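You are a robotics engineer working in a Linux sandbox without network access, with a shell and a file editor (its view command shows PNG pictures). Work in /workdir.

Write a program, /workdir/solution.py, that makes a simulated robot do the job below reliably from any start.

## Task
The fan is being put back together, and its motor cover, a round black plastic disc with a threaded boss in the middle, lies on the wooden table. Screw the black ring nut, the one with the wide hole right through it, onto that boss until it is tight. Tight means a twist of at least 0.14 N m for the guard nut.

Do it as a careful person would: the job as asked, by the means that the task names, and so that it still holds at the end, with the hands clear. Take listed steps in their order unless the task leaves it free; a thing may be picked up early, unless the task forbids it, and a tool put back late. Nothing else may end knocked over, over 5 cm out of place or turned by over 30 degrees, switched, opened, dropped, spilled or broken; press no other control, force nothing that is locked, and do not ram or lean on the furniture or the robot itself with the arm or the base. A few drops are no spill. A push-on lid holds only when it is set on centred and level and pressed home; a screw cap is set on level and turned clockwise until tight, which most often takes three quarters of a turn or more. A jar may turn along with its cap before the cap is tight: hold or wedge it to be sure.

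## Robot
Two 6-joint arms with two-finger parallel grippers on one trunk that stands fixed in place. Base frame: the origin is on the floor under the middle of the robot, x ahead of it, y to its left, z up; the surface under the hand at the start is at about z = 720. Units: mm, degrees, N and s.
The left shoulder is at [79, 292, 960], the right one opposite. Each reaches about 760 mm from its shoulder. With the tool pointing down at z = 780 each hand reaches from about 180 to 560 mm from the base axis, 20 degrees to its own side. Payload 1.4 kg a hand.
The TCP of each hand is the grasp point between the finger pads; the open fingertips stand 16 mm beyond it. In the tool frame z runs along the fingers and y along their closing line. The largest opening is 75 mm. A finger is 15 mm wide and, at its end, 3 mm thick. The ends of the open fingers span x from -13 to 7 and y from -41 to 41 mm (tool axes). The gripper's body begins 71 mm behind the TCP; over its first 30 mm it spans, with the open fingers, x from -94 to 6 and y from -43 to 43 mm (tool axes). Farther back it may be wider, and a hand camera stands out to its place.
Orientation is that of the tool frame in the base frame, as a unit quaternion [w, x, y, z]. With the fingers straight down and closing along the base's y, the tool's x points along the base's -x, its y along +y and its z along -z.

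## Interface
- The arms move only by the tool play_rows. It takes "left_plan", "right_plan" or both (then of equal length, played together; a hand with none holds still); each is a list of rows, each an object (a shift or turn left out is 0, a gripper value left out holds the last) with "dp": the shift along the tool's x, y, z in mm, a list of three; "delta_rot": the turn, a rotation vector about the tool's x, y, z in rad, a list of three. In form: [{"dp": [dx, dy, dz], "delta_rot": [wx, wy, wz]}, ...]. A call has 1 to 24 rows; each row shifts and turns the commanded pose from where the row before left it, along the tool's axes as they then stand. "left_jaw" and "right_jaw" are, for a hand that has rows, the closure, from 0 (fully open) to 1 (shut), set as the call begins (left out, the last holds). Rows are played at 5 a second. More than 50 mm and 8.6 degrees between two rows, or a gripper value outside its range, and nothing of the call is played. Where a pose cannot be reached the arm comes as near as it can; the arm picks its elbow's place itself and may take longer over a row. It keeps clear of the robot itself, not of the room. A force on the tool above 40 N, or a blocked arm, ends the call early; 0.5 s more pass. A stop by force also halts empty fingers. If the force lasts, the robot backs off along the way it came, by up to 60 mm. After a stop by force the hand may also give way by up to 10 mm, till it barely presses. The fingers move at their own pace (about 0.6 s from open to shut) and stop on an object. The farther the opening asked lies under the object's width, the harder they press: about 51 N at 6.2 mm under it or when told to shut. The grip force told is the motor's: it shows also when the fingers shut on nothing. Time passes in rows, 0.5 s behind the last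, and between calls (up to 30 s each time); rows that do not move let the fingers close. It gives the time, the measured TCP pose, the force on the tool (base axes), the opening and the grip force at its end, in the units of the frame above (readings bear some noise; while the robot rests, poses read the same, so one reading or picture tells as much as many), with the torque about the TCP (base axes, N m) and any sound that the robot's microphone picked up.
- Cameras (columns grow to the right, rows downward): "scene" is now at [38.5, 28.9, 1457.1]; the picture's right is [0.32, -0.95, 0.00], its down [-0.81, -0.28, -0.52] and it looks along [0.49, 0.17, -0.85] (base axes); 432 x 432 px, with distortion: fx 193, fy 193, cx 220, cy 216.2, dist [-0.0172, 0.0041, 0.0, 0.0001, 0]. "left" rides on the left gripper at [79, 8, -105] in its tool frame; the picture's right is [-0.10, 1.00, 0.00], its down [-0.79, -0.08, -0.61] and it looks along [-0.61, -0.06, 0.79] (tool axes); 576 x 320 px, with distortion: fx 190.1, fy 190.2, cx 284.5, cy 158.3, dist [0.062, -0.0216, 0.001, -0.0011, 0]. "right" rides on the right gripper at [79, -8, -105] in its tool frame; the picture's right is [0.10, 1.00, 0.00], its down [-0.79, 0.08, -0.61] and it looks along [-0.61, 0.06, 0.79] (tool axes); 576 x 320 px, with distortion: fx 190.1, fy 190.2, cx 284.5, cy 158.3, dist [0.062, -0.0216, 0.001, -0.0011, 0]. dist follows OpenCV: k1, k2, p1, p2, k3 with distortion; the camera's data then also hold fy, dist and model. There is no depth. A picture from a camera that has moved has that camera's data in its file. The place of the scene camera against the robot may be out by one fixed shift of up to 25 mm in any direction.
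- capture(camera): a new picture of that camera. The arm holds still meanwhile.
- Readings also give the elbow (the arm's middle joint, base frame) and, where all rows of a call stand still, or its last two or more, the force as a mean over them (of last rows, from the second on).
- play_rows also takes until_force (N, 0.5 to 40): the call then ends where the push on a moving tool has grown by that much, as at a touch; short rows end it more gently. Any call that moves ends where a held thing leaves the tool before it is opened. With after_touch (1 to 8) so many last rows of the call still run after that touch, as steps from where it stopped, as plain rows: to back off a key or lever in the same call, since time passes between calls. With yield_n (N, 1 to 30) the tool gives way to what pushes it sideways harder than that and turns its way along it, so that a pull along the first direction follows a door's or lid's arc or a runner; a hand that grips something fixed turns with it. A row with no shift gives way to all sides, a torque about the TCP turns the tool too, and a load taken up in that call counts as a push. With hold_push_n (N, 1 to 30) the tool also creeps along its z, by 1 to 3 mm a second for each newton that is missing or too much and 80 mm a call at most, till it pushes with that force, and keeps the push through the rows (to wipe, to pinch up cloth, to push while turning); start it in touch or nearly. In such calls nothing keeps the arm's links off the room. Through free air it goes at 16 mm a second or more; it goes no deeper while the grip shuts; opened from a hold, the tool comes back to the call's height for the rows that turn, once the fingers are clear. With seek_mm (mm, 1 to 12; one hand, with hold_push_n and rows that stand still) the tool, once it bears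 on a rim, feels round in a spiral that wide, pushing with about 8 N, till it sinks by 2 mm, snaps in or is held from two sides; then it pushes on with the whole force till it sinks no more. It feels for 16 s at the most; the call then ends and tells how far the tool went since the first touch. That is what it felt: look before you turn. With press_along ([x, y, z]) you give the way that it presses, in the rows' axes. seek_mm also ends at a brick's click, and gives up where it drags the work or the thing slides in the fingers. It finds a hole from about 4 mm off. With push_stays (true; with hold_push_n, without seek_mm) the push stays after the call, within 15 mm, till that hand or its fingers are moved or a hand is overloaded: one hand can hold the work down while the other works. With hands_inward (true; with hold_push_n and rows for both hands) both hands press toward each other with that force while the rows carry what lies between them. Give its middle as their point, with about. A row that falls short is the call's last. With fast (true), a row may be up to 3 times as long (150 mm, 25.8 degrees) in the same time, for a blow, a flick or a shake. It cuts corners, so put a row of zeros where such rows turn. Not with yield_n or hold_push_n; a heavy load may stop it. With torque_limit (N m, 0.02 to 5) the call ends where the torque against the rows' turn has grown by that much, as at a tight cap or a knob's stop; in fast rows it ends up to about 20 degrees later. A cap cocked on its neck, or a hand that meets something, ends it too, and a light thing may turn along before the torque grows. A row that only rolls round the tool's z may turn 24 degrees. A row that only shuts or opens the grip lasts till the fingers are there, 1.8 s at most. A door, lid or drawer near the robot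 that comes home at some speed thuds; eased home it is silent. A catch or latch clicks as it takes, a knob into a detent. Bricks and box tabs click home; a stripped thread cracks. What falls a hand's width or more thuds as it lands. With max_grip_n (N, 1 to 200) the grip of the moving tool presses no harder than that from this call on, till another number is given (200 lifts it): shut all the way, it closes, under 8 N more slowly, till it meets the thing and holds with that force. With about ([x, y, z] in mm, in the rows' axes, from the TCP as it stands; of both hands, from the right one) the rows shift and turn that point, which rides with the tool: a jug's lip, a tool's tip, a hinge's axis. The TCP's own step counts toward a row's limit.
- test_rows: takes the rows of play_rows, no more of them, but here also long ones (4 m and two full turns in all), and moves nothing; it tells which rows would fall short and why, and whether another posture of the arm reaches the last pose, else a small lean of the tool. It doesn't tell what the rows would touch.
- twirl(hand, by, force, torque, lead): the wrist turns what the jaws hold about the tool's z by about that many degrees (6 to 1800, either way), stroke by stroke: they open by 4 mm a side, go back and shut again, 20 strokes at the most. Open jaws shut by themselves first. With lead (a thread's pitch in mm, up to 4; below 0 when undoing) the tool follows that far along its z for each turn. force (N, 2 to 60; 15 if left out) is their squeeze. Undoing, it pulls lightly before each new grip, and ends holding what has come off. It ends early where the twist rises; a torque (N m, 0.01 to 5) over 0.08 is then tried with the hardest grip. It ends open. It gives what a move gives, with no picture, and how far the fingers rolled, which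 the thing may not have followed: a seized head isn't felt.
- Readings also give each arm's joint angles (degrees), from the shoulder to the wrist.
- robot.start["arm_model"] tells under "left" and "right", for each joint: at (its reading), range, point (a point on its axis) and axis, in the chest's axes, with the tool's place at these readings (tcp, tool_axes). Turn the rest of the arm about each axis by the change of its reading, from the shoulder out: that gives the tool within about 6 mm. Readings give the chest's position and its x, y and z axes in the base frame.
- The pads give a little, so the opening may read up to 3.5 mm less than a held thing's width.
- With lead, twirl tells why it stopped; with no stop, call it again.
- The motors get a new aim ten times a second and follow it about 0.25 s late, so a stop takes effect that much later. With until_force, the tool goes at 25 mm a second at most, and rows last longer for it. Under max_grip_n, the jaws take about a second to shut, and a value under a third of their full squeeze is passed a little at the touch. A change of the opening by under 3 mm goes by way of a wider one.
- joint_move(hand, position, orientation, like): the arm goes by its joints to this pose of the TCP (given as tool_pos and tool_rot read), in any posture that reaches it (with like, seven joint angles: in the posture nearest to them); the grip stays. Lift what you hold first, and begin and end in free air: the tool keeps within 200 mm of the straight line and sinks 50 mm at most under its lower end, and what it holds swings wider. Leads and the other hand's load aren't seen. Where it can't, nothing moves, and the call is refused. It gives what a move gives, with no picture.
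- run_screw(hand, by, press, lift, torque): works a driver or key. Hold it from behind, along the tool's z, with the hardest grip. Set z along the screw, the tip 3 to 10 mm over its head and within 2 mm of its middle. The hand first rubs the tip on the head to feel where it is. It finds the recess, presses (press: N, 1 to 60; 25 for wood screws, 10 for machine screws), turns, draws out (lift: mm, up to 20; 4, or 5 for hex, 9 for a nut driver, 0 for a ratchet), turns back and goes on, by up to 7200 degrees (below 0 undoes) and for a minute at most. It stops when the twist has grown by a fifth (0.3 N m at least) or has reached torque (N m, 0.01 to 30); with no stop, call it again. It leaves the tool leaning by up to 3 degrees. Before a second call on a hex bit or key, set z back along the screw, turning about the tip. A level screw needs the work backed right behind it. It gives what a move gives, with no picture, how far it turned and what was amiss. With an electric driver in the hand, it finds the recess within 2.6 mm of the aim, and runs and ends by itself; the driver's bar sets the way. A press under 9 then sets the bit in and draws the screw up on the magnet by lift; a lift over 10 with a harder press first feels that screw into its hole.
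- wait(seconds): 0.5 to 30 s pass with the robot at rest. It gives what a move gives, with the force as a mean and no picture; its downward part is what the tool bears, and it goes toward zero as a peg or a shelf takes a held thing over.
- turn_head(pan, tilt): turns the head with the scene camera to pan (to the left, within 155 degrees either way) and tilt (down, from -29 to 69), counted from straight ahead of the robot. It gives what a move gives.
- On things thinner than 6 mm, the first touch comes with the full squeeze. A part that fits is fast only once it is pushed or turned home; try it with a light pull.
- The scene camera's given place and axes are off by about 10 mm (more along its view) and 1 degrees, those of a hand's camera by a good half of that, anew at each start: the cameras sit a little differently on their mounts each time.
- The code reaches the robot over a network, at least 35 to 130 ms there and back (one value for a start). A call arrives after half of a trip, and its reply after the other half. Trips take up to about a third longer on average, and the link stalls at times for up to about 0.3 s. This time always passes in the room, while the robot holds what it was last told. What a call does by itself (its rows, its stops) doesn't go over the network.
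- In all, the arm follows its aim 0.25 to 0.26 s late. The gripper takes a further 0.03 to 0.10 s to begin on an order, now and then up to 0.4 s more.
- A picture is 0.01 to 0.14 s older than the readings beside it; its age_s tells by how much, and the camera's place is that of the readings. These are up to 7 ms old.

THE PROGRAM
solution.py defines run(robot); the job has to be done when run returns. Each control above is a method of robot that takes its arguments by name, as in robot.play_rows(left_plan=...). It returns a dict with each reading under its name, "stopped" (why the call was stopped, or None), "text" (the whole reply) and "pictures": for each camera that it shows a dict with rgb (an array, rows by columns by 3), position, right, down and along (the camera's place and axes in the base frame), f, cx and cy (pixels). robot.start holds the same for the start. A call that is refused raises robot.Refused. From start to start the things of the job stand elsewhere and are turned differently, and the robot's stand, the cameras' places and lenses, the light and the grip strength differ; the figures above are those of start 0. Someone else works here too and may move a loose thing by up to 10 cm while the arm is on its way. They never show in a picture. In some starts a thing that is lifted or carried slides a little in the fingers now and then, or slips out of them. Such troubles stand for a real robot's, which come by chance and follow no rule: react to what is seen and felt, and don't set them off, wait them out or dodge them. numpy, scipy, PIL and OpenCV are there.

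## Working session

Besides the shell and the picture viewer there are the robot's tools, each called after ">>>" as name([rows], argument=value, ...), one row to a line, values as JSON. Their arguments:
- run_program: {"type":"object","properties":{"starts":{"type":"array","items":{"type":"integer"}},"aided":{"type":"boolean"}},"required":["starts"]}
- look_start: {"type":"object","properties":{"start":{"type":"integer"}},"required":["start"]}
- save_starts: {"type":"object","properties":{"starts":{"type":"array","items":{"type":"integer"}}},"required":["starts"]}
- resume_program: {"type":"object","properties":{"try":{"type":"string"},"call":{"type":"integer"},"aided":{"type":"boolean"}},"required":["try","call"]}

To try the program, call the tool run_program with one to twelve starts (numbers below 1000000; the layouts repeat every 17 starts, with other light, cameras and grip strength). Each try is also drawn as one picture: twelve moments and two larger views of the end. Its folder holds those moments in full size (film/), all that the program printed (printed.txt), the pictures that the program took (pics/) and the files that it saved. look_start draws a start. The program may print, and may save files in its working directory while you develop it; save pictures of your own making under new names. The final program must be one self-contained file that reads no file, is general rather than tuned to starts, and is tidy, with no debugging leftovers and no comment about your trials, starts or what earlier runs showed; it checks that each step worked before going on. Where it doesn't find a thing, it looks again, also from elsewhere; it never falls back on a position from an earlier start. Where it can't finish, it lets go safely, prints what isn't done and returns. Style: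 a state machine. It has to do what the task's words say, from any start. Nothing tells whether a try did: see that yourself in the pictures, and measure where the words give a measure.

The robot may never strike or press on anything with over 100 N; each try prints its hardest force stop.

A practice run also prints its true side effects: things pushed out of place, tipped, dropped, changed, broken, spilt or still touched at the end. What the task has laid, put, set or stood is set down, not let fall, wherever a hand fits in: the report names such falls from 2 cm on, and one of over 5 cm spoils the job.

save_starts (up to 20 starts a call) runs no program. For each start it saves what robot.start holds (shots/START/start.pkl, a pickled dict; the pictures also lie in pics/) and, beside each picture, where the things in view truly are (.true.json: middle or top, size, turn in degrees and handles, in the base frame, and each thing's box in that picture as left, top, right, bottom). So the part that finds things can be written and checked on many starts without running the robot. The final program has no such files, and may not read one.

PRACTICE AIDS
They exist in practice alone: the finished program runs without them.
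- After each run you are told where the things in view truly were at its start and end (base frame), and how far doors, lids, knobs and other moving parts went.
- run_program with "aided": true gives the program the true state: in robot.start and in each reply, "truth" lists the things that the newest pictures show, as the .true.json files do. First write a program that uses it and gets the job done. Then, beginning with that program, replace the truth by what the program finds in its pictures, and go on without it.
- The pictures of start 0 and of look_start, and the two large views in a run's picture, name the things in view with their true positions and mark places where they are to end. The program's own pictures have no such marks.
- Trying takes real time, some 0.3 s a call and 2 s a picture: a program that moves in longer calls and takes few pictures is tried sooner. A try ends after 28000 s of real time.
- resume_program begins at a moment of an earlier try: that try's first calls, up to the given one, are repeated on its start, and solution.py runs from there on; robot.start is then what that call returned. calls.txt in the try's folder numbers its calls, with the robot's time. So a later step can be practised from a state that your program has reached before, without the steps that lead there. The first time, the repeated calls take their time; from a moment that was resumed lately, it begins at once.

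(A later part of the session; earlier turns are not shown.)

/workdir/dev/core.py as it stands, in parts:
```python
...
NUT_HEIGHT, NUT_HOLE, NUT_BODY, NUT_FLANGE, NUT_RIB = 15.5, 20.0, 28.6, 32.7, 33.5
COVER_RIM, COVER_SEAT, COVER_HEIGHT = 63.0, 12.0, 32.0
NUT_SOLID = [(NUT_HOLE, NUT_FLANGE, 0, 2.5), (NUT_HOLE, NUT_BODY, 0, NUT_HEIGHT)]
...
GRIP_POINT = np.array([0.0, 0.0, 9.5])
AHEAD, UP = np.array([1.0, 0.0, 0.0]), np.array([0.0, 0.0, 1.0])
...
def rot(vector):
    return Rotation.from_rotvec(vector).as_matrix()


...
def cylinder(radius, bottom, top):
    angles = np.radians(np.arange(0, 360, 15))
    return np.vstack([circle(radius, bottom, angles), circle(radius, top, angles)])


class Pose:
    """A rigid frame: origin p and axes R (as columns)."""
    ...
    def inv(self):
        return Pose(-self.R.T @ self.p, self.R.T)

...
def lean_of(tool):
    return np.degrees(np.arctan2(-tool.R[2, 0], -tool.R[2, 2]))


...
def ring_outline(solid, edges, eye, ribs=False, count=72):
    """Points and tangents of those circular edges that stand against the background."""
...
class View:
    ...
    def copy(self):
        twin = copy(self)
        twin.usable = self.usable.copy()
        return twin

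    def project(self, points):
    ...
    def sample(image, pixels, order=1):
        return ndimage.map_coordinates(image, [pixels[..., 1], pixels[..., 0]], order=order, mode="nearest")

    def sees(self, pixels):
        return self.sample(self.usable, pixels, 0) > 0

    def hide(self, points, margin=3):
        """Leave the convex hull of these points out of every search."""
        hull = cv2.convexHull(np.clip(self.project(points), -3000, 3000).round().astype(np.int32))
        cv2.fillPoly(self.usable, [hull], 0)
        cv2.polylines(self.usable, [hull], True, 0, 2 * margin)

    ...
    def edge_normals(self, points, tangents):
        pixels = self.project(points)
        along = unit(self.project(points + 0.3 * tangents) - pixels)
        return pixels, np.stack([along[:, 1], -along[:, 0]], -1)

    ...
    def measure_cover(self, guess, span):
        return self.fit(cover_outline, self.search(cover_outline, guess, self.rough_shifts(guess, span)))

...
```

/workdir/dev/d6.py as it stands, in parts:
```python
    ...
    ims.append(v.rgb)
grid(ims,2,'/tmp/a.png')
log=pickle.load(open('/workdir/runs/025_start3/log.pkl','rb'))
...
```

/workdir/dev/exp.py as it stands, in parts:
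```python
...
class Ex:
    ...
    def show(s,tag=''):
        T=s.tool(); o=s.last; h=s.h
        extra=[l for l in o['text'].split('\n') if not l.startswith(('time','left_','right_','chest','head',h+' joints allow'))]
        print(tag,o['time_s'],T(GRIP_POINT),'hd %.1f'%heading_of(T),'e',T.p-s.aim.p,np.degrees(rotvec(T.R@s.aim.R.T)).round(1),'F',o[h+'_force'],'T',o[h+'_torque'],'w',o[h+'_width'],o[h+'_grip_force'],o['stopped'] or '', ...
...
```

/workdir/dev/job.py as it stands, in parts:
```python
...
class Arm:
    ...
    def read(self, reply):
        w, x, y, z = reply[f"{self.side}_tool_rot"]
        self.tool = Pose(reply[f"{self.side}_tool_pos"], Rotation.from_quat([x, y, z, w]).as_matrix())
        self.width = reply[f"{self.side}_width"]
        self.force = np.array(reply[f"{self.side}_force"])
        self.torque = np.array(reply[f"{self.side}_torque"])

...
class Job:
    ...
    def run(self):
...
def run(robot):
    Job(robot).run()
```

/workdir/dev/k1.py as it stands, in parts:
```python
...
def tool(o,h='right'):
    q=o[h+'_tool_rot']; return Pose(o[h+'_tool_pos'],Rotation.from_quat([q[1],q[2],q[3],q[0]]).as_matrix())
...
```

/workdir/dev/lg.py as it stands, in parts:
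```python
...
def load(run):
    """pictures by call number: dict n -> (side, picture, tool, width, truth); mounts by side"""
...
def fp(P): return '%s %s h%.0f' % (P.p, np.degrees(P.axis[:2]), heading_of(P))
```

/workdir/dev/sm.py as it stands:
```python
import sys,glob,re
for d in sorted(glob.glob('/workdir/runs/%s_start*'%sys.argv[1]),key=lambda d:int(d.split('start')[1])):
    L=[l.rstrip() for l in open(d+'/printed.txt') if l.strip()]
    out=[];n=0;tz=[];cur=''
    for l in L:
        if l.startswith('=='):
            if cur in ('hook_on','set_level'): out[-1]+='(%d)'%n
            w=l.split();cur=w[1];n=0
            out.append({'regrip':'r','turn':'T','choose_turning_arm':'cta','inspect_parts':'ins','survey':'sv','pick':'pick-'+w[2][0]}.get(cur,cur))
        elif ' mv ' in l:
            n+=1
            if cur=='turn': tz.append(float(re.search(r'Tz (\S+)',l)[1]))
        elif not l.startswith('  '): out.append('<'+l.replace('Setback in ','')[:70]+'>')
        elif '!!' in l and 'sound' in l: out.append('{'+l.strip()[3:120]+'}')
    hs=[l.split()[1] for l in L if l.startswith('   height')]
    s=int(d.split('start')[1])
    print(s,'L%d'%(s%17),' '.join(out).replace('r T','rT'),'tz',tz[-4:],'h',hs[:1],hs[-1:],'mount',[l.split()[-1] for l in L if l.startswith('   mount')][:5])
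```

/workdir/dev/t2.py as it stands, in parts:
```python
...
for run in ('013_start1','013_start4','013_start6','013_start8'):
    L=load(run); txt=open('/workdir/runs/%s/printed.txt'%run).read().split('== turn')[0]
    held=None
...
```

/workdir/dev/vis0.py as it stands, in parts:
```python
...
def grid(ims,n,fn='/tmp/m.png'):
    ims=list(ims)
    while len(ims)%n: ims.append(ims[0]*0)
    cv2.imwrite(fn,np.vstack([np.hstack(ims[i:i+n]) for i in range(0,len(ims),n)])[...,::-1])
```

>>> run_program(starts=[86,87,88,89,91,95,97,98,99,3,23,29], aided=true)

```text
start 86: the program ran to its end; ended at 454 s after 906 calls; force stops 0; side effects: none; picture: runs/027_start86/film.png
truly, at the start (base frame, mm): motor cover middle [267.0, 42.0, 736.0], turned 91.0 degrees; spinner nut middle [481.0, 226.0, 733.0], turned -45.0 degrees; grease brush middle [342.0, 272.0, 724.0], turned -45.0 degrees; steel parts dish middle [537.0, 142.0, 733.0], turned -45.0 degrees; small oil cup middle [297.0, 368.0, 734.0], turned -45.0 degrees; left table drawer middle [322.0, 120.0, 611.0], slid to 0.0 (shut 0.0, open 300.0); guard nut middle [566.0, -70.0, 728.0], turned -45.0 degrees; rim ring clip middle [360.0, 480.0, 727.0], turned to 80.0 degrees (shut 0.0, open 80.0)
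truly, at the end (base frame, mm): motor cover middle [252.0, 28.0, 736.0], turned 92.0 degrees; small oil cup middle [297.0, 368.0, 734.0], turned -45.0 degrees; grease brush middle [342.0, 272.0, 724.0], turned -45.0 degrees; rim ring clip middle [360.0, 480.0, 727.0], turned to 80.0 degrees (shut 0.0, open 80.0); spinner nut middle [481.0, 226.0, 733.0], turned -45.0 degrees; guard nut middle [252.0, 28.0, 743.0], turned -120.0 degrees; steel parts dish middle [537.0, 142.0, 733.0], turned -45.0 degrees; left table drawer middle [322.0, 120.0, 611.0], slid to 0.0 (shut 0.0, open 300.0)
truly, parts that move: left table drawer slides from 0 (shut) to 300 (open) mm: 0 at the start, 0 to 0 on the way, 0 at the end; rim ring clip turns from 0 (shut) to 80 (open) degrees: 80 at the start, 80 to 80 on the way, 80 at the end; right table drawer slides from 0 (shut) to 300 (open) mm: 0 at the start, 0 to 0 on the way, 0 at the end

start 87: the program ran to its end; ended at 319 s after 495 calls; force stops 0; side effects: none; picture: runs/027_start87/film.png
truly, at the start (base frame, mm): motor cover middle [547.0, 146.0, 736.0], turned -1.0 degrees; guard nut middle [550.0, -150.0, 728.0], turned -90.0 degrees; small oil cup middle [670.0, 350.0, 734.0], turned -90.0 degrees; right table drawer middle [512.0, -298.0, 611.0], slid to 0.0 (shut 0.0, open 300.0); grease brush middle [634.0, 250.0, 724.0], turned -90.0 degrees; steel parts dish middle [680.0, 20.0, 733.0], turned -90.0 degrees
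truly, at the end (base frame, mm): motor cover middle [517.0, 109.0, 736.0], turned 4.0 degrees; guard nut middle [517.0, 109.0, 743.0], turned 115.0 degrees; right table drawer middle [512.0, -298.0, 611.0], slid to 0.0 (shut 0.0, open 300.0); grease brush middle [634.0, 250.0, 724.0], turned -90.0 degrees; left table drawer middle [512.0, 157.0, 611.0], slid to 0.0 (shut 0.0, open 300.0); small oil cup middle [670.0, 350.0, 734.0], turned -90.0 degrees
truly, parts that move: right table drawer slides from 0 (shut) to 300 (open) mm: 0 at the start, 0 to 0 on the way, 0 at the end; left table drawer slides from 0 (shut) to 300 (open) mm: 0 at the start, 0 to 0 on the way, 0 at the end; rim ring clip turns from 0 (shut) to 80 (open) degrees: 80 at the start, 80 to 80 on the way, 80 at the end

start 88: the program ran to its end; ended at 278 s after 280 calls; force stops 0; side effects: none; picture: runs/027_start88/film.png
truly, at the start (base frame, mm): motor cover middle [339.0, 87.0, 736.0], turned 156.0 degrees; grease brush middle [342.0, 272.0, 724.0], turned -45.0 degrees; spinner nut middle [481.0, 226.0, 733.0], turned -45.0 degrees; steel parts dish middle [537.0, 142.0, 733.0], turned -45.0 degrees; small oil cup middle [297.0, 368.0, 734.0], turned -45.0 degrees; guard nut middle [566.0, -70.0, 728.0], turned -45.0 degrees; left table drawer middle [322.0, 120.0, 611.0], slid to 0.0 (shut 0.0, open 300.0); rim ring clip middle [360.0, 480.0, 727.0], turned to 80.0 degrees (shut 0.0, open 80.0)
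truly, at the end (base frame, mm): motor cover middle [329.0, 82.0, 736.0], turned 149.0 degrees; small oil cup middle [297.0, 368.0, 734.0], turned -45.0 degrees; grease brush middle [342.0, 272.0, 724.0], turned -45.0 degrees; rim ring clip middle [360.0, 480.0, 727.0], turned to 80.0 degrees (shut 0.0, open 80.0); spinner nut middle [481.0, 226.0, 733.0], turned -45.0 degrees; guard nut middle [329.0, 82.0, 743.0], turned 158.0 degrees; steel parts dish middle [537.0, 142.0, 733.0], turned -45.0 degrees; left table drawer middle [322.0, 120.0, 611.0], slid to 0.0 (shut 0.0, open 300.0)
truly, parts that move: left table drawer slides from 0 (shut) to 300 (open) mm: 0 at the start, 0 to 0 on the way, 0 at the end; rim ring clip turns from 0 (shut) to 80 (open) degrees: 80 at the start, 80 to 80 on the way, 80 at the end

start 89: the program ran to its end; ended at 300 s after 322 calls; force stops 0; side effects: none; picture: runs/027_start89/film.png
truly, at the start (base frame, mm): motor cover middle [305.0, -11.0, 736.0], turned 63.0 degrees; grease brush middle [343.0, 272.0, 724.0], turned -45.0 degrees; spinner nut middle [481.0, 226.0, 733.0], turned -45.0 degrees; steel parts dish middle [537.0, 141.0, 733.0], turned -45.0 degrees; small oil cup middle [297.0, 368.0, 734.0], turned -45.0 degrees; guard nut middle [566.0, -71.0, 728.0], turned -45.0 degrees; rim ring clip middle [360.0, 479.0, 727.0], turned to 80.0 degrees (shut 0.0, open 80.0); right table drawer middle [643.0, -202.0, 611.0], slid to 0.0 (shut 0.0, open 300.0)
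truly, at the end (base frame, mm): motor cover middle [307.0, -12.0, 736.0], turned 63.0 degrees; small oil cup middle [297.0, 368.0, 734.0], turned -45.0 degrees; grease brush middle [343.0, 272.0, 724.0], turned -45.0 degrees; rim ring clip middle [360.0, 479.0, 727.0], turned to 80.0 degrees (shut 0.0, open 80.0); spinner nut middle [481.0, 226.0, 733.0], turned -45.0 degrees; guard nut middle [307.0, -12.0, 743.0], turned -131.0 degrees; steel parts dish middle [537.0, 141.0, 733.0], turned -45.0 degrees; left table drawer middle [322.0, 120.0, 611.0], slid to 0.0 (shut 0.0, open 300.0)
truly, parts that move: rim ring clip turns from 0 (shut) to 80 (open) degrees: 80 at the start, 80 to 80 on the way, 80 at the end; right table drawer slides from 0 (shut) to 300 (open) mm: 0 at the start, 0 to 0 on the way, 0 at the end; left table drawer slides from 0 (shut) to 300 (open) mm: 0 at the start, 0 to 0 on the way, 0 at the end

start 91: the program ran to its end; ended at 246 s after 277 calls; force stops 0; side effects: none; picture: runs/027_start91/film.png
truly, at the start (base frame, mm): motor cover middle [470.0, 85.0, 736.0], turned 132.0 degrees; grease brush middle [343.0, 343.0, 724.0], turned -45.0 degrees; guard nut middle [566.0, 0.0, 728.0], turned -45.0 degrees; spinner nut middle [481.0, 297.0, 733.0], turned -45.0 degrees; steel parts dish middle [537.0, 212.0, 733.0], turned -45.0 degrees; left table drawer middle [322.0, 191.0, 611.0], slid to 0.0 (shut 0.0, open 300.0); small oil cup middle [297.0, 438.0, 734.0], turned -45.0 degrees; right table drawer middle [643.0, -131.0, 611.0], slid to 0.0 (shut 0.0, open 300.0)
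truly, at the end (base frame, mm): motor cover middle [468.0, 83.0, 736.0], turned 134.0 degrees; grease brush middle [343.0, 343.0, 724.0], turned -45.0 degrees; small oil cup middle [297.0, 438.0, 734.0], turned -45.0 degrees; spinner nut middle [481.0, 297.0, 733.0], turned -45.0 degrees; steel parts dish middle [537.0, 212.0, 733.0], turned -45.0 degrees; rim ring clip middle [360.0, 550.0, 727.0], turned to 80.0 degrees (shut 0.0, open 80.0); guard nut middle [468.0, 83.0, 743.0], turned 165.0 degrees; left table drawer middle [322.0, 191.0, 611.0], slid to 0.0 (shut 0.0, open 300.0)
truly, parts that move: left table drawer slides from 0 (shut) to 300 (open) mm: 0 at the start, 0 to 0 on the way, 0 at the end; right table drawer slides from 0 (shut) to 300 (open) mm: 0 at the start, 0 to 0 on the way, 0 at the end; rim ring clip turns from 0 (shut) to 80 (open) degrees: 80 at the start, 80 to 80 on the way, 80 at the end

start 95: the program ran to its end; ended at 284 s after 315 calls; force stops 0; side effects: none; picture: runs/027_start95/film.png
truly, at the start (base frame, mm): motor cover middle [298.0, 102.0, 736.0], turned -17.0 degrees; spinner nut middle [481.0, 226.0, 733.0], turned -45.0 degrees; grease brush middle [343.0, 272.0, 724.0], turned -45.0 degrees; small oil cup middle [297.0, 368.0, 734.0], turned -45.0 degrees; steel parts dish middle [537.0, 141.0, 733.0], turned -45.0 degrees; rim ring clip middle [360.0, 479.0, 727.0], turned to 80.0 degrees (shut 0.0, open 80.0); left table drawer middle [322.0, 120.0, 611.0], slid to 0.0 (shut 0.0, open 300.0); guard nut middle [566.0, -71.0, 728.0], turned -45.0 degrees
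truly, at the end (base frame, mm): motor cover middle [299.0, 100.0, 736.0], turned -15.0 degrees; small oil cup middle [297.0, 368.0, 734.0], turned -45.0 degrees; grease brush middle [343.0, 272.0, 724.0], turned -45.0 degrees; guard nut middle [299.0, 100.0, 743.0], turned -122.0 degrees; rim ring clip middle [360.0, 479.0, 727.0], turned to 80.0 degrees (shut 0.0, open 80.0); spinner nut middle [481.0, 226.0, 733.0], turned -45.0 degrees; steel parts dish middle [537.0, 141.0, 733.0], turned -45.0 degrees; left table drawer middle [322.0, 120.0, 611.0], slid to 0.0 (shut 0.0, open 300.0)
truly, parts that move: rim ring clip turns from 0 (shut) to 80 (open) degrees: 80 at the start, 80 to 80 on the way, 80 at the end; left table drawer slides from 0 (shut) to 300 (open) mm: 0 at the start, 0 to 0 on the way, 0 at the end

start 97: the program ran to its end; ended at 309 s after 327 calls; force stops 0; side effects: none; picture: runs/027_start97/film.png
truly, at the start (base frame, mm): motor cover middle [301.0, 103.0, 736.0], turned 96.0 degrees; grease brush middle [343.0, 272.0, 724.0], turned -45.0 degrees; spinner nut middle [481.0, 226.0, 733.0], turned -45.0 degrees; steel parts dish middle [537.0, 141.0, 733.0], turned -45.0 degrees; guard nut middle [566.0, -71.0, 728.0], turned -45.0 degrees; small oil cup middle [297.0, 368.0, 734.0], turned -45.0 degrees; rim ring clip middle [360.0, 479.0, 727.0], turned to 80.0 degrees (shut 0.0, open 80.0)
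truly, at the end (base frame, mm): motor cover middle [300.0, 92.0, 736.0], turned 93.0 degrees; small oil cup middle [297.0, 368.0, 734.0], turned -45.0 degrees; grease brush middle [343.0, 272.0, 724.0], turned -45.0 degrees; guard nut middle [300.0, 92.0, 743.0], turned -150.0 degrees; spinner nut middle [481.0, 226.0, 733.0], turned -45.0 degrees; rim ring clip middle [360.0, 479.0, 727.0], turned to 80.0 degrees (shut 0.0, open 80.0); steel parts dish middle [537.0, 141.0, 733.0], turned -45.0 degrees; left table drawer middle [322.0, 120.0, 611.0], slid to 0.0 (shut 0.0, open 300.0)
truly, parts that move: rim ring clip turns from 0 (shut) to 80 (open) degrees: 80 at the start, 80 to 80 on the way, 80 at the end; left table drawer slides from 0 (shut) to 300 (open) mm: 0 at the start, 0 to 0 on the way, 0 at the end

start 98: the program ran to its end; ended at 264 s after 275 calls; force stops 0; side effects: none; picture: runs/027_start98/film.png
truly, at the start (base frame, mm): motor cover middle [370.0, 90.0, 736.0], turned 56.0 degrees; grease brush middle [378.0, 236.0, 724.0], turned -45.0 degrees; spinner nut middle [516.0, 191.0, 733.0], turned -45.0 degrees; steel parts dish middle [573.0, 106.0, 733.0], turned -45.0 degrees; small oil cup middle [332.0, 332.0, 734.0], turned -45.0 degrees; left table drawer middle [357.0, 85.0, 611.0], slid to 0.0 (shut 0.0, open 300.0); guard nut middle [601.0, -106.0, 728.0], turned -45.0 degrees; rim ring clip middle [396.0, 444.0, 727.0], turned to 80.0 degrees (shut 0.0, open 80.0)
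truly, at the end (base frame, mm): motor cover middle [364.0, 89.0, 736.0], turned 54.0 degrees; small oil cup middle [332.0, 332.0, 734.0], turned -45.0 degrees; grease brush middle [378.0, 236.0, 724.0], turned -45.0 degrees; rim ring clip middle [396.0, 444.0, 727.0], turned to 80.0 degrees (shut 0.0, open 80.0); guard nut middle [364.0, 89.0, 743.0], turned -178.0 degrees; spinner nut middle [516.0, 191.0, 733.0], turned -45.0 degrees; steel parts dish middle [573.0, 106.0, 733.0], turned -45.0 degrees; left table drawer middle [357.0, 85.0, 611.0], slid to 0.0 (shut 0.0, open 300.0)
truly, parts that move: left table drawer slides from 0 (shut) to 300 (open) mm: 0 at the start, 0 to 0 on the way, 0 at the end; rim ring clip turns from 0 (shut) to 80 (open) degrees: 80 at the start, 80 to 80 on the way, 80 at the end

start 99: the program ran to its end; ended at 307 s after 318 calls; force stops 0; side effects: none; picture: runs/027_start99/film.png
truly, at the start (base frame, mm): motor cover middle [316.0, 110.0, 736.0], turned -110.0 degrees; grease brush middle [307.0, 307.0, 724.0], turned -45.0 degrees; spinner nut middle [445.0, 262.0, 733.0], turned -45.0 degrees; steel parts dish middle [502.0, 177.0, 733.0], turned -45.0 degrees; small oil cup middle [261.0, 403.0, 734.0], turned -45.0 degrees; guard nut middle [530.0, -35.0, 728.0], turned -45.0 degrees; rim ring clip middle [325.0, 515.0, 727.0], turned to 80.0 degrees (shut 0.0, open 80.0)
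truly, at the end (base frame, mm): motor cover middle [316.0, 114.0, 736.0], turned -106.0 degrees; grease brush middle [307.0, 307.0, 724.0], turned -45.0 degrees; small oil cup middle [261.0, 403.0, 734.0], turned -45.0 degrees; spinner nut middle [445.0, 262.0, 733.0], turned -45.0 degrees; guard nut middle [316.0, 114.0, 743.0], turned 93.0 degrees; steel parts dish middle [502.0, 177.0, 733.0], turned -45.0 degrees; left table drawer middle [286.0, 156.0, 611.0], slid to 0.0 (shut 0.0, open 300.0)
truly, parts that move: rim ring clip turns from 0 (shut) to 80 (open) degrees: 80 at the start, 80 to 80 on the way, 80 at the end; right table drawer slides from 0 (shut) to 300 (open) mm: 0 at the start, 0 to 0 on the way, 0 at the end; left table drawer slides from 0 (shut) to 300 (open) mm: 0 at the start, 0 to 0 on the way, 0 at the end

start 3: the program ran to its end; ended at 256 s after 280 calls; force stops 0; side effects: none; picture: runs/027_start3/film.png
truly, at the start (base frame, mm): motor cover middle [339.0, 87.0, 736.0], turned 156.0 degrees; guard nut middle [566.0, -71.0, 728.0], turned -45.0 degrees; grease brush middle [343.0, 272.0, 724.0], turned -45.0 degrees; spinner nut middle [481.0, 226.0, 733.0], turned -45.0 degrees; small oil cup middle [297.0, 368.0, 734.0], turned -45.0 degrees; steel parts dish middle [537.0, 141.0, 733.0], turned -45.0 degrees; right table drawer middle [643.0, -202.0, 611.0], slid to 0.0 (shut 0.0, open 300.0); rim ring clip middle [360.0, 479.0, 727.0], turned to 80.0 degrees (shut 0.0, open 80.0)
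truly, at the end (base frame, mm): motor cover middle [338.0, 86.0, 736.0], turned 158.0 degrees; small oil cup middle [297.0, 368.0, 734.0], turned -45.0 degrees; grease brush middle [343.0, 272.0, 724.0], turned -45.0 degrees; rim ring clip middle [360.0, 479.0, 727.0], turned to 80.0 degrees (shut 0.0, open 80.0); spinner nut middle [481.0, 226.0, 733.0], turned -45.0 degrees; guard nut middle [338.0, 86.0, 743.0], turned -178.0 degrees; steel parts dish middle [537.0, 141.0, 733.0], turned -45.0 degrees; left table drawer middle [322.0, 120.0, 611.0], slid to 0.0 (shut 0.0, open 300.0)
truly, parts that move: right table drawer slides from 0 (shut) to 300 (open) mm: 0 at the start, 0 to 0 on the way, 0 at the end; rim ring clip turns from 0 (shut) to 80 (open) degrees: 80 at the start, 80 to 80 on the way, 80 at the end; left table drawer slides from 0 (shut) to 300 (open) mm: 0 at the start, 0 to 0 on the way, 0 at the end

start 23: the program ran to its end; ended at 248 s after 275 calls; force stops 0; side effects: none; picture: runs/027_start23/film.png
truly, at the start (base frame, mm): motor cover middle [469.0, 85.0, 736.0], turned 132.0 degrees; guard nut middle [566.0, 0.0, 728.0], turned -45.0 degrees; grease brush middle [342.0, 343.0, 724.0], turned -45.0 degrees; spinner nut middle [481.0, 297.0, 733.0], turned -45.0 degrees; steel parts dish middle [537.0, 212.0, 733.0], turned -45.0 degrees; left table drawer middle [322.0, 191.0, 611.0], slid to 0.0 (shut 0.0, open 300.0); small oil cup middle [297.0, 439.0, 734.0], turned -45.0 degrees; right table drawer middle [643.0, -131.0, 611.0], slid to 0.0 (shut 0.0, open 300.0)
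truly, at the end (base frame, mm): motor cover middle [466.0, 83.0, 736.0], turned 133.0 degrees; grease brush middle [342.0, 343.0, 724.0], turned -45.0 degrees; small oil cup middle [297.0, 439.0, 734.0], turned -45.0 degrees; spinner nut middle [481.0, 297.0, 733.0], turned -45.0 degrees; steel parts dish middle [537.0, 212.0, 733.0], turned -45.0 degrees; guard nut middle [466.0, 83.0, 743.0], turned 164.0 degrees; left table drawer middle [322.0, 191.0, 611.0], slid to 0.0 (shut 0.0, open 300.0)
truly, parts that move: left table drawer slides from 0 (shut) to 300 (open) mm: 0 at the start, 0 to 0 on the way, 0 at the end; right table drawer slides from 0 (shut) to 300 (open) mm: 0 at the start, 0 to 0 on the way, 0 at the end; rim ring clip turns from 0 (shut) to 80 (open) degrees: 80 at the start, 80 to 80 on the way, 80 at the end

start 29: the program ran to its end; ended at 324 s after 365 calls; force stops 0; side effects: none; picture: runs/027_start29/film.png
truly, at the start (base frame, mm): motor cover middle [300.0, 103.0, 736.0], turned 97.0 degrees; grease brush middle [342.0, 272.0, 724.0], turned -45.0 degrees; spinner nut middle [481.0, 226.0, 733.0], turned -45.0 degrees; small oil cup middle [297.0, 368.0, 734.0], turned -45.0 degrees; steel parts dish middle [537.0, 142.0, 733.0], turned -45.0 degrees; left table drawer middle [322.0, 120.0, 611.0], slid to 0.0 (shut 0.0, open 300.0); guard nut middle [566.0, -70.0, 728.0], turned -45.0 degrees; rim ring clip middle [360.0, 480.0, 727.0], turned to 80.0 degrees (shut 0.0, open 80.0)
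truly, at the end (base frame, mm): motor cover middle [302.0, 91.0, 736.0], turned 98.0 degrees; small oil cup middle [297.0, 368.0, 734.0], turned -45.0 degrees; grease brush middle [342.0, 272.0, 724.0], turned -45.0 degrees; spinner nut middle [481.0, 226.0, 733.0], turned -45.0 degrees; rim ring clip middle [360.0, 480.0, 727.0], turned to 80.0 degrees (shut 0.0, open 80.0); guard nut middle [302.0, 91.0, 743.0], turned -133.0 degrees; steel parts dish middle [537.0, 142.0, 733.0], turned -45.0 degrees; left table drawer middle [322.0, 120.0, 611.0], slid to 0.0 (shut 0.0, open 300.0)
truly, parts that move: left table drawer slides from 0 (shut) to 300 (open) mm: 0 at the start, 0 to 0 on the way, 0 at the end; rim ring clip turns from 0 (shut) to 80 (open) degrees: 80 at the start, 80 to 80 on the way, 80 at the end
```

```bash
cd /workdir/dev; python3 sm.py 027 | sed 's/<Done: the nut is screwed down tight on the cover.>//'; for s in 87 86; do echo; grep -E "^==|TRUE" ../runs/027_start$s/printed.txt | grep -v height | sed -E 's/.*(#[0-9]+).*TRUE .* (\[[^]]*\] y[-0-9]+) t[0-9]+$/\1 \2/' | awk '/^==/{st=$2;next} {k=$0; sub(/^#[0-9]+ /,"",k); if(k!=p) printf "%s %s | ", st, $0; p=k}'; done
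```

```text
3 L3 sv ins pick-r carry hook_on(4) set_level(1) T cta rT rT rT rT rT finish  tz [0.25, 0.49, 0.62, 0.0] h ['20.5'] ['14.5'] mount ['0.87', '0.99']
23 L6 sv ins pick-l carry hook_on(4) set_level(1) T cta rT rT rT rT rT finish  tz [0.28, 0.31, 0.29, 0.01] h ['20.5'] ['15.0'] mount ['0.92', '1.00']
29 L12 sv ins pick-r carry hook_on(4) set_level(1) T <turn: right hand out of reach, approached as far as the arm can> recover sv cta rT rT rT rT rT rT cta rT finish  tz [0.28, 0.35, 0.38, 0.03] h ['20.0'] ['14.75'] mount ['0.92', '0.98']
86 L1 sv ins pick-r carry hook_on(4) set_level(1) T cta rT rT rT rT rT rT rT rT cta rT rT rT rT rT rT rT finish  tz [0.27, 0.4, 0.48, 0.01] h ['21.0'] ['10.25'] mount ['0.97']
87 L2 sv ins <inspect_parts: the cover is not where it was expected> recover sv ins pick-r carry hook_on(6) set_level(1) T cta rT <turn: stopped in row 5 (right hand): the arm was blocked; the commande> recover sv cta rT cta rT rT rT rT finish  tz [0.27, 0.28, 0.29, -0.01] h ['21.25'] ['15.0'] mount ['0.81', '0.87', '0.92', '0.98', '0.96']
88 L3 sv ins pick-r carry hook_on(5) set_level(1) T cta rT rT rT rT rT finish  tz [0.24, 0.41, 0.47, -0.07] h ['21.0'] ['15.0'] mount ['0.91', '0.98']
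89 L4 sv ins pick-r carry hook_on(4) set_level(1) T cta rT rT rT rT rT rT rT rT finish  tz [0.26, 0.31, 0.3, 0.07] h ['21.0'] ['15.0'] mount ['0.99']
91 L6 sv ins pick-l carry hook_on(4) set_level(1) T cta rT rT rT rT rT finish  tz [0.25, 0.33, 0.34, -0.01] h ['20.25'] ['15.25'] mount ['1.00']
95 L10 sv ins pick-r carry hook_on(4) set_level(1) T cta rT rT rT rT rT rT rT finish  tz [0.29, 0.33, 0.42, 0.02] h ['20.75'] ['14.75'] mount ['0.99']
97 L12 sv ins pick-r carry hook_on(7) set_level(1) T cta rT rT rT rT rT rT rT rT finish  tz [0.26, 0.47, 0.48, 0.01] h ['21.0'] ['15.0'] mount ['1.00']
98 L13 sv ins pick-r carry hook_on(4) set_level(1) T cta rT rT rT rT rT finish  tz [0.27, 0.36, 0.3, -0.03] h ['20.5'] ['15.25'] mount ['0.87', '0.98']
99 L14 sv ins pick-l carry hook_on(6) set_level(1) T cta rT rT rT rT rT rT rT rT finish  tz [0.3, 0.35, 0.33, -0.03] h ['21.0'] ['15.25'] mount ['0.99']

inspect_parts #10 [497 107 736] y-4 | hook_on #104 [505 112 736] y1 | hook_on #108 [505 111 736] y4 | set_level #110 [507 112 736] y4 | turn #115 [509 115 736] y4 | regrip #270 [510 115 736] y4 | choose_turning_arm #306 [509 116 736] y5 | regrip #337 [511 115 736] y5 | regrip #389 [512 114 736] y5 | turn #405 [514 113 736] y5 | regrip #416 [515 113 736] y5 | turn #433 [515 112 736] y5 | regrip #444 [515 111 736] y5 | turn #461 [515 111 736] y4 | regrip #472 [517 109 736] y4 | 
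inspect_parts #10 [267  42 736] y91 | hook_on #108 [265  40 736] y92 | regrip #382 [264  39 736] y92 | regrip #393 [264  39 736] y93 | regrip #399 [262  38 736] y93 | turn #407 [262  37 736] y93 | regrip #417 [262  38 736] y93 | turn #425 [263  37 736] y93 | regrip #435 [261  37 736] y94 | turn #461 [261  36 736] y94 | regrip #471 [260  36 736] y94 | regrip #489 [259  35 736] y94 | regrip #507 [258  34 736] y94 | regrip #797 [256  33 736] y92 | turn #805 [257  33 736] y92 | regrip #815 [256  32 736] y92 | regrip #833 [255  32 736] y92 | turn #841 [255  32 736] y93 | regrip #851 [254  31 736] y93 | regrip #871 [253  30 736] y93 | regrip #891 [252  29 736] y92 | 
```

```bash
cd /workdir/dev && grep -v "^ *$" ../runs/027_start87/printed.txt | grep -B22 -A8 "Setback in turn" | cut -c1-250; echo; grep -v "^ *$" ../runs/027_start29/printed.txt | grep -B14 -A6 "Setback in turn" | cut -c1-250;  grep -E "free" ../runs/027_start29/printed.txt | head -5; grep -E "height|free" ../runs/027_start86/printed.txt | cut -c1-50 | tr '\n' ';'
```

```text
   free left 20 []
   free right 25 []
   free left 25 []
   free right 30 []
   free left 30 []
   free right 35 [12.8 72.8]
   free left 35 []
   free right 40 [ 2.8 82.8]
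   free left 40 []
   #261 mv r 86.7 [507.8 115.5 748.9] hd 23 e [2.1 2.8 0.9] [ 0.  -0.4  0.1] F [-2.3, -2.8, 1.8] Tz 0.0 w 74.4
   #262 mv r 88.1 [506.1 115.4 777.8] hd 24 e [ 0.8  1.9 -0.2] [0.1 0.  0.4] F [-4.6, -4.2, -1.1] Tz 0.01 w 74.4
== regrip right 88.1 cpu 5
   #263 mv r 91.1 [507.4 115.4 783.1] hd 83 e [-1.6 -2.7  2.1] [ 0.2  0.3 -0.7] F [-6.4, -4.3, 0.4] Tz -0.07 w 74.4
   #264 cover [515.4 117.7 721.6] [-1.9 -0.2] h0 s0.96 v0.78 GRIP [-5.9 -2.7 61.2] TRUE [509 115 750] y-101 t0 [509 115 736] y4 t0
   #265 mv r 92.6 [515.6 118.7 774.5] hd 83 e [1.7 1.2 4.9] [ 0.4 -0.7  0.1] F [-1.5, 0.1, -0.2] Tz -0.09 w 74.4
   #266 mv r 93.8 [512.8 117.1 757.9] hd 83 e [-1.3 -0.4 -2.6] [-0.4  0.4  0.1] F [-3.6, -2.4, 1.7] Tz -0.01 w 74.4
   #267 cover [514.9 117.5 721.3] [-2.  -0.2] h0 s0.98 v0.91 GRIP [-0.7 -1.1 36.1] TRUE [509 115 750] y-101 t0 [509 115 736] y4 t0
   #268 mv r 95.2 [515.5 118.5 752.1] hd 83 e [1.6 1.  0.8] [ 0.1 -0.2  0.1] F [4.3, 3.2, -0.4] Tz -0.03 w 74.4
   #269 mv r 97.0 [514.1 117.9 749.3] hd 83 e [ 0.2  0.4 -2. ] [ 0.2 -0.2  0.1] F [4.1, 3.2, 0.9] Tz 0.04 w 58.8
   #270 cover [514.9 118.2 721.8] [-2.1 -0.3] h0 s0.97 v0.97 GRIP [ 0.  -0.7 27.2] TRUE [510 115 750] y-100 t0 [510 115 736] y4 t0
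== turn right 97.0 cpu 5
   !! ['stops so far: 1', 'stopped in row 5 (right hand): the arm was blocked; the commanded pose is now the measured one']
Setback in turn: stopped in row 5 (right hand): the arm was blocked; the commanded pose is now the measured one
== recover right 99.2 cpu 5
== survey right 99.2 cpu 5
   !! ['stops so far: 1']
   #272 mv r 101.0 [513.4 119.6 748.9] hd 83 e [-0.2 -0.5 -0.4] [-0.2 -0.1 -0.2] F [0.6, 0.0, 0.1] Tz 0.03 w 75.1
   !! ['stops so far: 1']
   #273 mv r 102.6 [509.6 115.7 777.5] hd 82 e [ -3.7  -3.6 -11.2] [-1.7  1.  -0.2] F [-1.4, -1.8, -1.9] Tz 0.06 w 75.1
   !! ['stops so far: 1']
   #275 mv r 104.2 [512.4 114.4 823.9] hd 82 e [ 0.1  1.2 -1.1] [-0.5  0.3 -0. ] F [-4.2, -2.6, -0.5] Tz -0.02 w 75.1

   #106 mv r 50.8 [301.6 101.4 759.4] hd 88 e [-0.7 -0.4 -1.7] [-0.3 -0.3 -0.1] F [0.0, -1.4, 1.8] Tz 0.06 w 58.8
   #107 cover [301.4  97.6 720.2] [1.2 0.8] h0 s1.00 v0.71 NUT [-0.8  2.5 29.7] [-1.5  7.9] h88 TRUE [299 106 758] y26 t8 [300 103 736] y96 t0
   #108 mv r 53.4 [302.2  96.  755.2] hd 108 e [-0.9  1.3 -4. ] [-0.3 -0.2  0.1] F [-4.2, -3.7, 2.5] Tz -0.08 w 58.8
   #109 cover [301.4  95.3 720.8] [1.5 0.5] h-0 s1.00 v0.72 NUT [-0.2 -0.  25. ] [-1.7  8.3] h108 TRUE [298 101 753] y46 t9 [298 101 736] y97 t0
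== set_level right 53.4 cpu 2
   #110 mv r 55.5 [302.   95.3 750.7] hd 108 e [-0.7  0.5 -1.9] [-0.8 -0.4 -0.1] F [3.4, 4.1, 3.8] Tz -0.06 w 58.8
   #111 cover [300.9  95.7 719.7] [1.3 0.4] h-0 s1.00 v0.83 NUT [ 0.   0.1 21.6] [-0.3  0.6] h108 TRUE [298 100 750] y46 t0 [298 100 736] y97 t0
== turn right 55.5 cpu 2
   #112 mv r 57.4 [300.   93.9 748.2] hd 108 e [-2.1 -1.3 -2.9] [-1.2 -0.2  0. ] F [-3.0, -5.2, 22.3] Tz 0.06 w 58.8
   #113 mv r 58.9 [299.4  93.5 747.7] hd 93 e [-2.5 -1.7 -3.4] [-0.5 -0.2  0.2] F [0.5, -0.2, 20.4] Tz 0.12 w 58.8
   #114 mv r 60.3 [299.5  93.4 747.3] hd 79 e [-2.2 -1.8 -3.7] [-0.5 -0.5  0.6] F [0.9, 0.2, 20.6] Tz 0.08 w 58.8
   #115 mv r 61.8 [299.   92.9 747.1] hd 64 e [-2.6 -2.3 -3.8] [-0.6 -0.7  0.4] F [-0.4, -2.6, 20.8] Tz 0.1 w 58.8
   #116 mv r 63.2 [298.5  93.  747. ] hd 49 e [-2.9 -2.2 -3.8] [-1.2 -0.5  0.7] F [-3.1, -5.4, 21.8] Tz 0.1 w 58.8
   !! ["right hand out of reach, approached as far as the arm can: row 3 (row 3: the arm would meet the robot's body; short by 1.0 mm and 3.0 degrees)"]
Setback in turn: right hand out of reach, approached as far as the arm can
== recover right 64.5 cpu 3
== survey right 64.5 cpu 3
   #118 mv r 66.1 [301.6  96.  751.6] hd 42 e [3.1 3.2 4.7] [ 0.5 -0.1 -0.8] F [1.2, 2.3, 0.4] Tz 0.03 w 58.8
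   #119 mv r 68.4 [301.5  95.7 751.4] hd 42 e [3.  2.9 4.5] [ 0.5 -0.2 -0.8] F [0.4, -0.1, -0.4] Tz 0.0 w 74.3
   #120 mv r 70.0 [303.7  98.  793.2] hd 41 e [2.2 2.3 1.8] [ 0.3  0.1 -1.3] F [-0.7, -0.9, -2.5] Tz 0.06 w 74.3
   #122 mv r 71.7 [297.9  93.  825.3] hd 42 e [-0.8 -0.4  0.3] [ 0.3  0.2 -0. ] F [-3.4, -4.2, 0.3] Tz -0.04 w 74.3
   free right 25 [ 48.4 158.4]
   free right 25 [ 38.4 158.4]
   free right 14 [-53.6 166.4]
   free right 14 [ 28.5 168.5]
   free right 14 [ 27.8 167.8]
   free right 25 [ 68.5 158.5];   free right 25 [ 58.5 158.5];   height 21.0 TRUE [265  40 749] y1 t0 [265  40 7;   free right 14 [ 58.8 108.8];   free left 14 [];   free right 20 [ 58.8 118.8];   free left 20 [];   free right 25 [ 68.8 158.8];   free left 25 [];   free right 30 [ 68.8 158.8];   free left 30 [];   free right 35 [ 68.8 158.8];   free left 35 [];   free right 40 [ 68.8 148.8];   free left 40 [];   height 20.75 TRUE [264  39 749] y-49 t0 [264  3;   height 20.25 TRUE [262  37 749] y-107 t0 [262  ;   height 19.75 TRUE [263  37 748] y-168 t0 [263  ;   height 19.25 TRUE [261  37 748] y133 t0 [261  3;   height 18.75 TRUE [261  36 747] y73 t0 [261  36;   height 18.5 TRUE [260  36 747] y13 t0 [260  36 ;   height 18.0 TRUE [259  35 746] y-47 t0 [259  35;   height 17.5 TRUE [258  34 746] y-107 t0 [258  3;   free right 14 [59.2 99.2];   free left 14 [];   free right 20 [ 59.2 109.2];   free left 20 [];   free right 25 [ 69.2 109.2];   free left 25 [];   free right 30 [ 69.2 159.2];   free left 30 [];   free right 35 [ 69.2 159.2];   free left 35 [];   free right 40 [ 79.2 149.2];   free left 40 [];   height 17.25 TRUE [258  34 746] y-167 t0 [258  ;   height 16.75 TRUE [257  33 745] y132 t0 [257  3;   height 16.25 TRUE [256  32 745] y72 t0 [256  32;   height 15.75 TRUE [255  32 745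] y13 t0 [255  32;   height 15.25 TRUE [254  31 744] y-49 t0 [254  3;   height 15.0 TRUE [253  30 743] y-107 t0 [253  3;   height 10.25 TRUE [252  29 743] y-121 t0 [252  ;
```

```bash
cd /workdir/dev && cat > d8.py <<'E'
import pickle,glob,numpy as np
np.set_printoptions(precision=1,suppress=True,linewidth=200)
rows=[]
for r in ('018','019','021','025','027'):
  for d in sorted(glob.glob('/workdir/runs/%s_start*'%r)):
    log=pickle.load(open(d+'/log.pkl','rb'))
    for n,kw,o in log:
        if n=='play_rows':
            s='left' if 'left_plan' in kw else 'right'; P=kw[s+'_plan']
            dp=np.sum([p['dp'] for p in P],0); dr=np.degrees(np.sum([p['delta_rot'] for p in P],0))
            mv=np.linalg.norm(np.array(o[s+'_tool_pos'])-last[s+'_tool_pos'])
            if mv<8 and np.linalg.norm(dp)>25 and dp[2]>0: rows.append((np.linalg.norm(dp),dp,dr,o[s+'_force'],o[s+'_joint angles'][3],bool(o['stopped']),d.split('/')[-1],o['time_s']))
        if 'right_tool_pos' in o: last=o
rows.sort(key=lambda r:-r[0])
for r in rows[:14]: print('%.0f'%r[0],*r[1:])
print(); rows.sort(key=lambda r:-np.linalg.norm(r[2]))
for r in rows[:10]: print('%.0f'%r[0],*r[1:],'%.1f'%np.linalg.norm(r[2]))
E
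python3 d8.py;  grep -E "free|== (turn|choose)" ../runs/027_start87/printed.txt | grep -v left | tr -s ' ' | tr '\n' ';'
```

```text
157 [137.3  48.8  58.2] [-6.7 17.6  8.2] [-1.0, -0.6, 2.0] 50.2 True 027_start87 99.2
107 [93.1  7.4 51.8] [-1.9 13.3  1.5] [-3.3, -1.4, 21.8] 40.5 False 027_start87 65.9
101 [89.6 11.7 44.4] [-1.9 14.2  1.3] [-1.2, -2.8, 24.6] 93.5 False 027_start98 53.1
100 [78.3  9.3 62.2] [-2.  12.3  0.3] [1.1, 1.2, 22.3] 67.7 False 019_start36 183.6
99 [76.  13.8 61.9] [-2.5 12.1  0. ] [2.1, -1.1, 20.9] 66.2 False 019_start36 271.0
96 [70.3  6.8 64.8] [-1.8 12.6  0.4] [-1.6, -1.2, 24.5] 67.9 False 019_start47 177.1
95 [71.1 11.4 61.7] [-2.9 13.   0.5] [0.1, 0.8, 22.9] 69.3 False 019_start47 234.0
94 [74.   7.8 58.1] [-1.8 12.1  0.2] [1.3, -1.5, 22.4] 67.8 False 019_start36 303.2
94 [73.4  8.5 58.6] [-2.5 12.2  0.5] [1.2, -0.3, 21.4] 65.7 False 019_start36 212.9
94 [66.  17.6 64.6] [-4.2 12.5  1. ] [0.5, -0.5, 22.9] 65.9 False 027_start98 85.6
94 [73.2  9.  58.2] [-2.1 12.4  0.5] [2.2, 0.0, 20.8] 67.0 False 019_start36 151.3
94 [69.1  8.3 63.1] [-2.5 12.5  0.5] [-1.0, -1.4, 23.1] 67.8 False 019_start47 205.5
94 [71.3 14.1 59.2] [-3.  11.8  0.5] [1.0, -0.2, 21.1] 68.0 False 019_start36 118.8
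94 [35.7 52.3 69.1] [-10.4   3.7   2.5] [-0.6, 0.3, 21.2] 58.3 False 025_start2 211.0

157 [137.3  48.8  58.2] [-6.7 17.6  8.2] [-1.0, -0.6, 2.0] 50.2 True 027_start87 99.2 20.6
101 [89.6 11.7 44.4] [-1.9 14.2  1.3] [-1.2, -2.8, 24.6] 93.5 False 027_start98 53.1 14.4
93 [78.6 10.8 47.6] [-1.9 13.8  1.3] [-1.7, -2.9, 25.2] 84.5 False 019_start47 43.5 14.0
83 [78.4  8.  26.1] [-1.5 13.6  0.5] [-1.9, 2.2, 21.6] 107.3 False 019_start40 51.2 13.7
107 [93.1  7.4 51.8] [-1.9 13.3  1.5] [-3.3, -1.4, 21.8] 40.5 False 027_start87 65.9 13.5
95 [71.1 11.4 61.7] [-2.9 13.   0.5] [0.1, 0.8, 22.9] 69.3 False 019_start47 234.0 13.3
81 [76.8  8.9 24. ] [-1.6 13.1  0.6] [-1.0, 1.6, 21.5] 107.9 False 027_start23 46.0 13.2
94 [66.  17.6 64.6] [-4.2 12.5  1. ] [0.5, -0.5, 22.9] 65.9 False 027_start98 85.6 13.2
79 [74.9  8.3 22.5] [-0.7 13.2  0.1] [-1.1, -0.2, 19.9] 108.1 False 025_start6 42.5 13.2
91 [77.5  9.9 46.8] [-1.6 12.9  1.2] [-2.2, -2.8, 26.0] 91.7 False 027_start3 48.4 13.1
 free right 14 []; free right 20 []; free right 25 []; free right 30 [12.5 72.5]; free right 30 [22.5 62.5];== turn right 64.1 cpu 3;== choose_turning_arm right 70.3 cpu 4; free right 14 []; free right 20 []; free right 25 []; free right 30 []; free right 35 [12.8 72.8]; free right 40 [ 2.8 82.8];== turn right 97.0 cpu 5;== choose_turning_arm right 109.0 cpu 5; free right 14 [];
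```

```bash
cd /workdir/dev && grep -B2 "height 10.25" ../runs/027_start86/printed.txt | cut -c1-200; cat > d9.py <<'E'
from lg import *
V=load('027_start86'); n=max(k for k,v in V.out.items() if v[0]!='scene'); v=V(n)
g=v.tool(GRIP_POINT)-UP*23
C,s,vis=v.copy().measure_cover(Pose(g),15); print(fp(C),s,vis)
w=v.copy(); w.hide(C(cylinder(COVER_RIM,0,2)),2); out=[];cur=[]
for h in np.arange(10,24,.5):
    nut=C@Pose(UP*h); p,t=ring_outline(NUT_SOLID,[(NUT_BODY,NUT_HEIGHT,1)],nut.inv()(w.camera.p))
    px,nr=w.edge_normals(nut(p),t@nut.R.T); st=w.sample(w.log_tone,px+nr)-w.sample(w.log_tone,px-nr)
    out.append((h,np.maximum(st,0)@w.sees(px),w.sees(px).sum()))
    if h in (10,15): cur.append((px[w.sees(px)],(255,0,0) if h==10 else (0,255,0)))
print(np.array(out).T)
grid([show(v,cur,v.project(C.p),110,4)],1,'/tmp/a.png')
E
python3 d9.py
```

```text
   #898 mv r 443.5 [252.9  26.5 742.8] hd 118 e [0.4 2.4 1.9] [0.8 0.2 0.1] F [-1.7, -1.6, 1.7] Tz 0.01 w 58.8
   #899 cover [251.9  26.8 720.2] [1.2 0.6] h-0 s1.00 v0.81 GRIP [ 0.6 -0.8 22.7] TRUE [252  29 743] y-121 t0 [252  29 736] y92 t0
   height 10.25 TRUE [252  29 743] y-121 t0 [252  29 736] y92 t0
[251.93  26.85 720.16] [1.19 0.59] h0 0.9354838709677419 0.8691588785046729
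[[10.   10.5  11.   11.5  12.   12.5  13.   13.5  14.   14.5  15.   15.5  16.   16.5  17.   17.5  18.   18.5  19.   19.5  20.   20.5  21.   21.5  22.   22.5  23.   23.5 ]
 [12.5  12.12 10.99  8.71  6.87  5.27  4.59  5.04  6.31  8.08  8.45  7.66  5.82  3.92  2.42  1.32  1.4   0.75  0.09  0.06  0.08  0.1   0.13  0.17  0.21  0.21  0.16  0.1 ]
 [29.   29.   29.   29.   29.   29.   29.   29.   28.   28.   28.   28.   28.   28.   28.   28.   29.   29.   28.   28.   28.   28.   28.   28.   28.   28.   28.   28.  ]]
```

View /tmp/a.png

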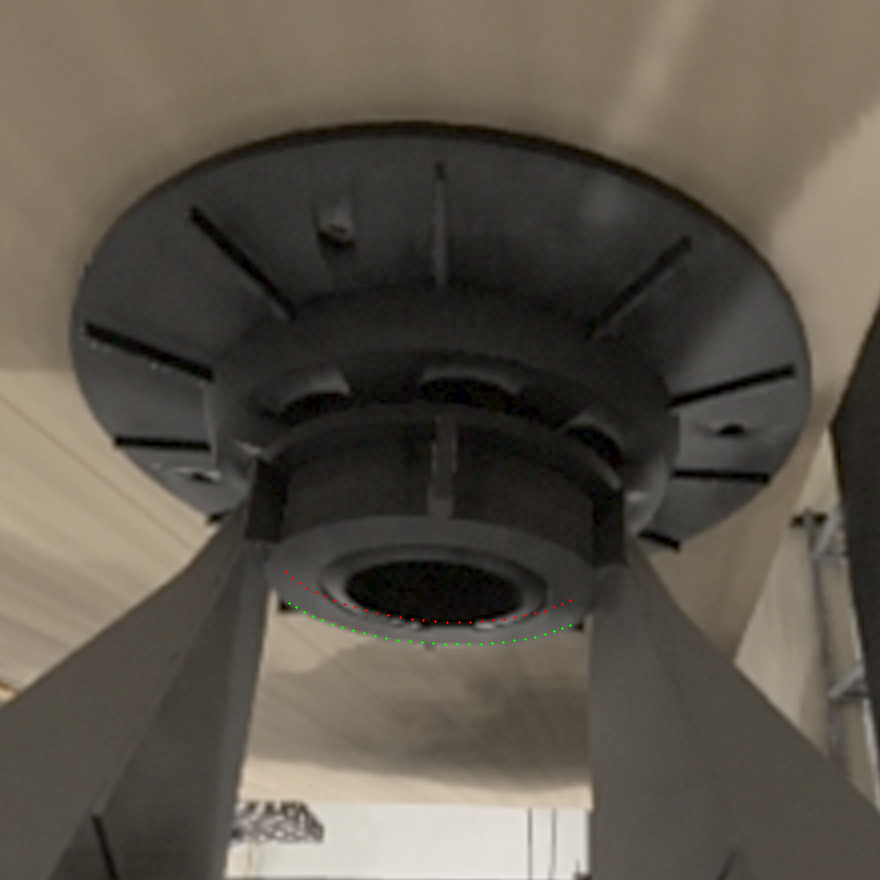

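```bash
cd /workdir/dev && cat > d10.py <<'E'
from lg import *
import glob
from multiprocessing import Pool
def work(run):
    V=load(run); L=open('/workdir/runs/%s/printed.txt'%run).read().split('\n'); out=[]
    for a,b in zip(L,L[1:]):
        if not b.startswith('   height'): continue
        m=re.match(r'\s+#(\d+) cover \[(.*?)\] \[(.*?)\]',a); n=int(m[1]); t=np.radians(list(map(float,m[3].split())))
        C=Pose(list(map(float,m[2].split())),rot([-t[1],t[0],0])); w=V(n); true=w.truth['guard nut']['centre'][2]-728
        w.hide(C(cylinder(COVER_RIM,0,2)),2); hs=np.arange(13,36,.25); c=[]
        for h in hs:
            nut=C@Pose(UP*h); p,t=ring_outline(NUT_SOLID,[(NUT_BODY,NUT_HEIGHT,1)],nut.inv()(w.camera.p))
            px,nr=w.edge_normals(nut(p),t@nut.R.T); st=np.maximum(w.sample(w.log_tone,px+nr)-w.sample(w.log_tone,px-nr),0)
            br=w.sample(w.brown,px+3*nr)-w.sample(w.brown,px-3*nr)
            c.append((st@w.sees(px),st@(w.sees(px)&(br>0.02))))
        c=np.array(c); out.append((true,*hs[c.argmax(0)],*c.max(0),lean_of(w.tool),int(run.split('start')[1]),n))
    return out
runs=[d.split('/')[-1] for r in ('019','021','025','027') for d in glob.glob('/workdir/runs/%s_start*'%r)]
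R=np.array(sum(Pool(2).map(work,runs),[])); print(len(R))
for k in (0,1):
    e=R[:,1+k]-R[:,0]; print(np.percentile(e,[0,1,50,99,100]),np.percentile(R[:,3+k],[0,1,5,50]))
print(R[np.argsort(R[:,4])[:10]])
E
python3 d10.py
```

```text
278
[-1.5  -1.25 -0.5   0.56  2.25] [ 2.05  5.41 12.24 18.41]
[-1.5  -1.25 -0.5   0.56  2.25] [ 2.05  5.41 12.24 18.41]
[[ 15.    17.25  17.25   2.05   2.05   6.3   34.   896.  ]
 [ 16.    17.    17.     2.82   2.82   4.6   34.   589.  ]
 [ 17.    17.5   17.5    4.04   4.04   4.98  34.   559.  ]
 [ 18.    17.75  17.75   5.82   5.82   5.38  34.   529.  ]
 [ 18.    18.5   18.5    7.46   7.46   5.52  34.   499.  ]
 [ 19.    19.75  19.75   8.1    8.1    5.41  34.   469.  ]
 [ 15.    15.    15.     8.45   8.45  30.74  86.   899.  ]
 [ 20.    20.25  20.25   9.71   9.71   5.16  34.   437.  ]
 [ 16.    15.25  15.25  10.5   10.5   11.05  98.   268.  ]
 [ 15.    15.    15.    11.14  11.14  13.21  50.   385.  ]]
```

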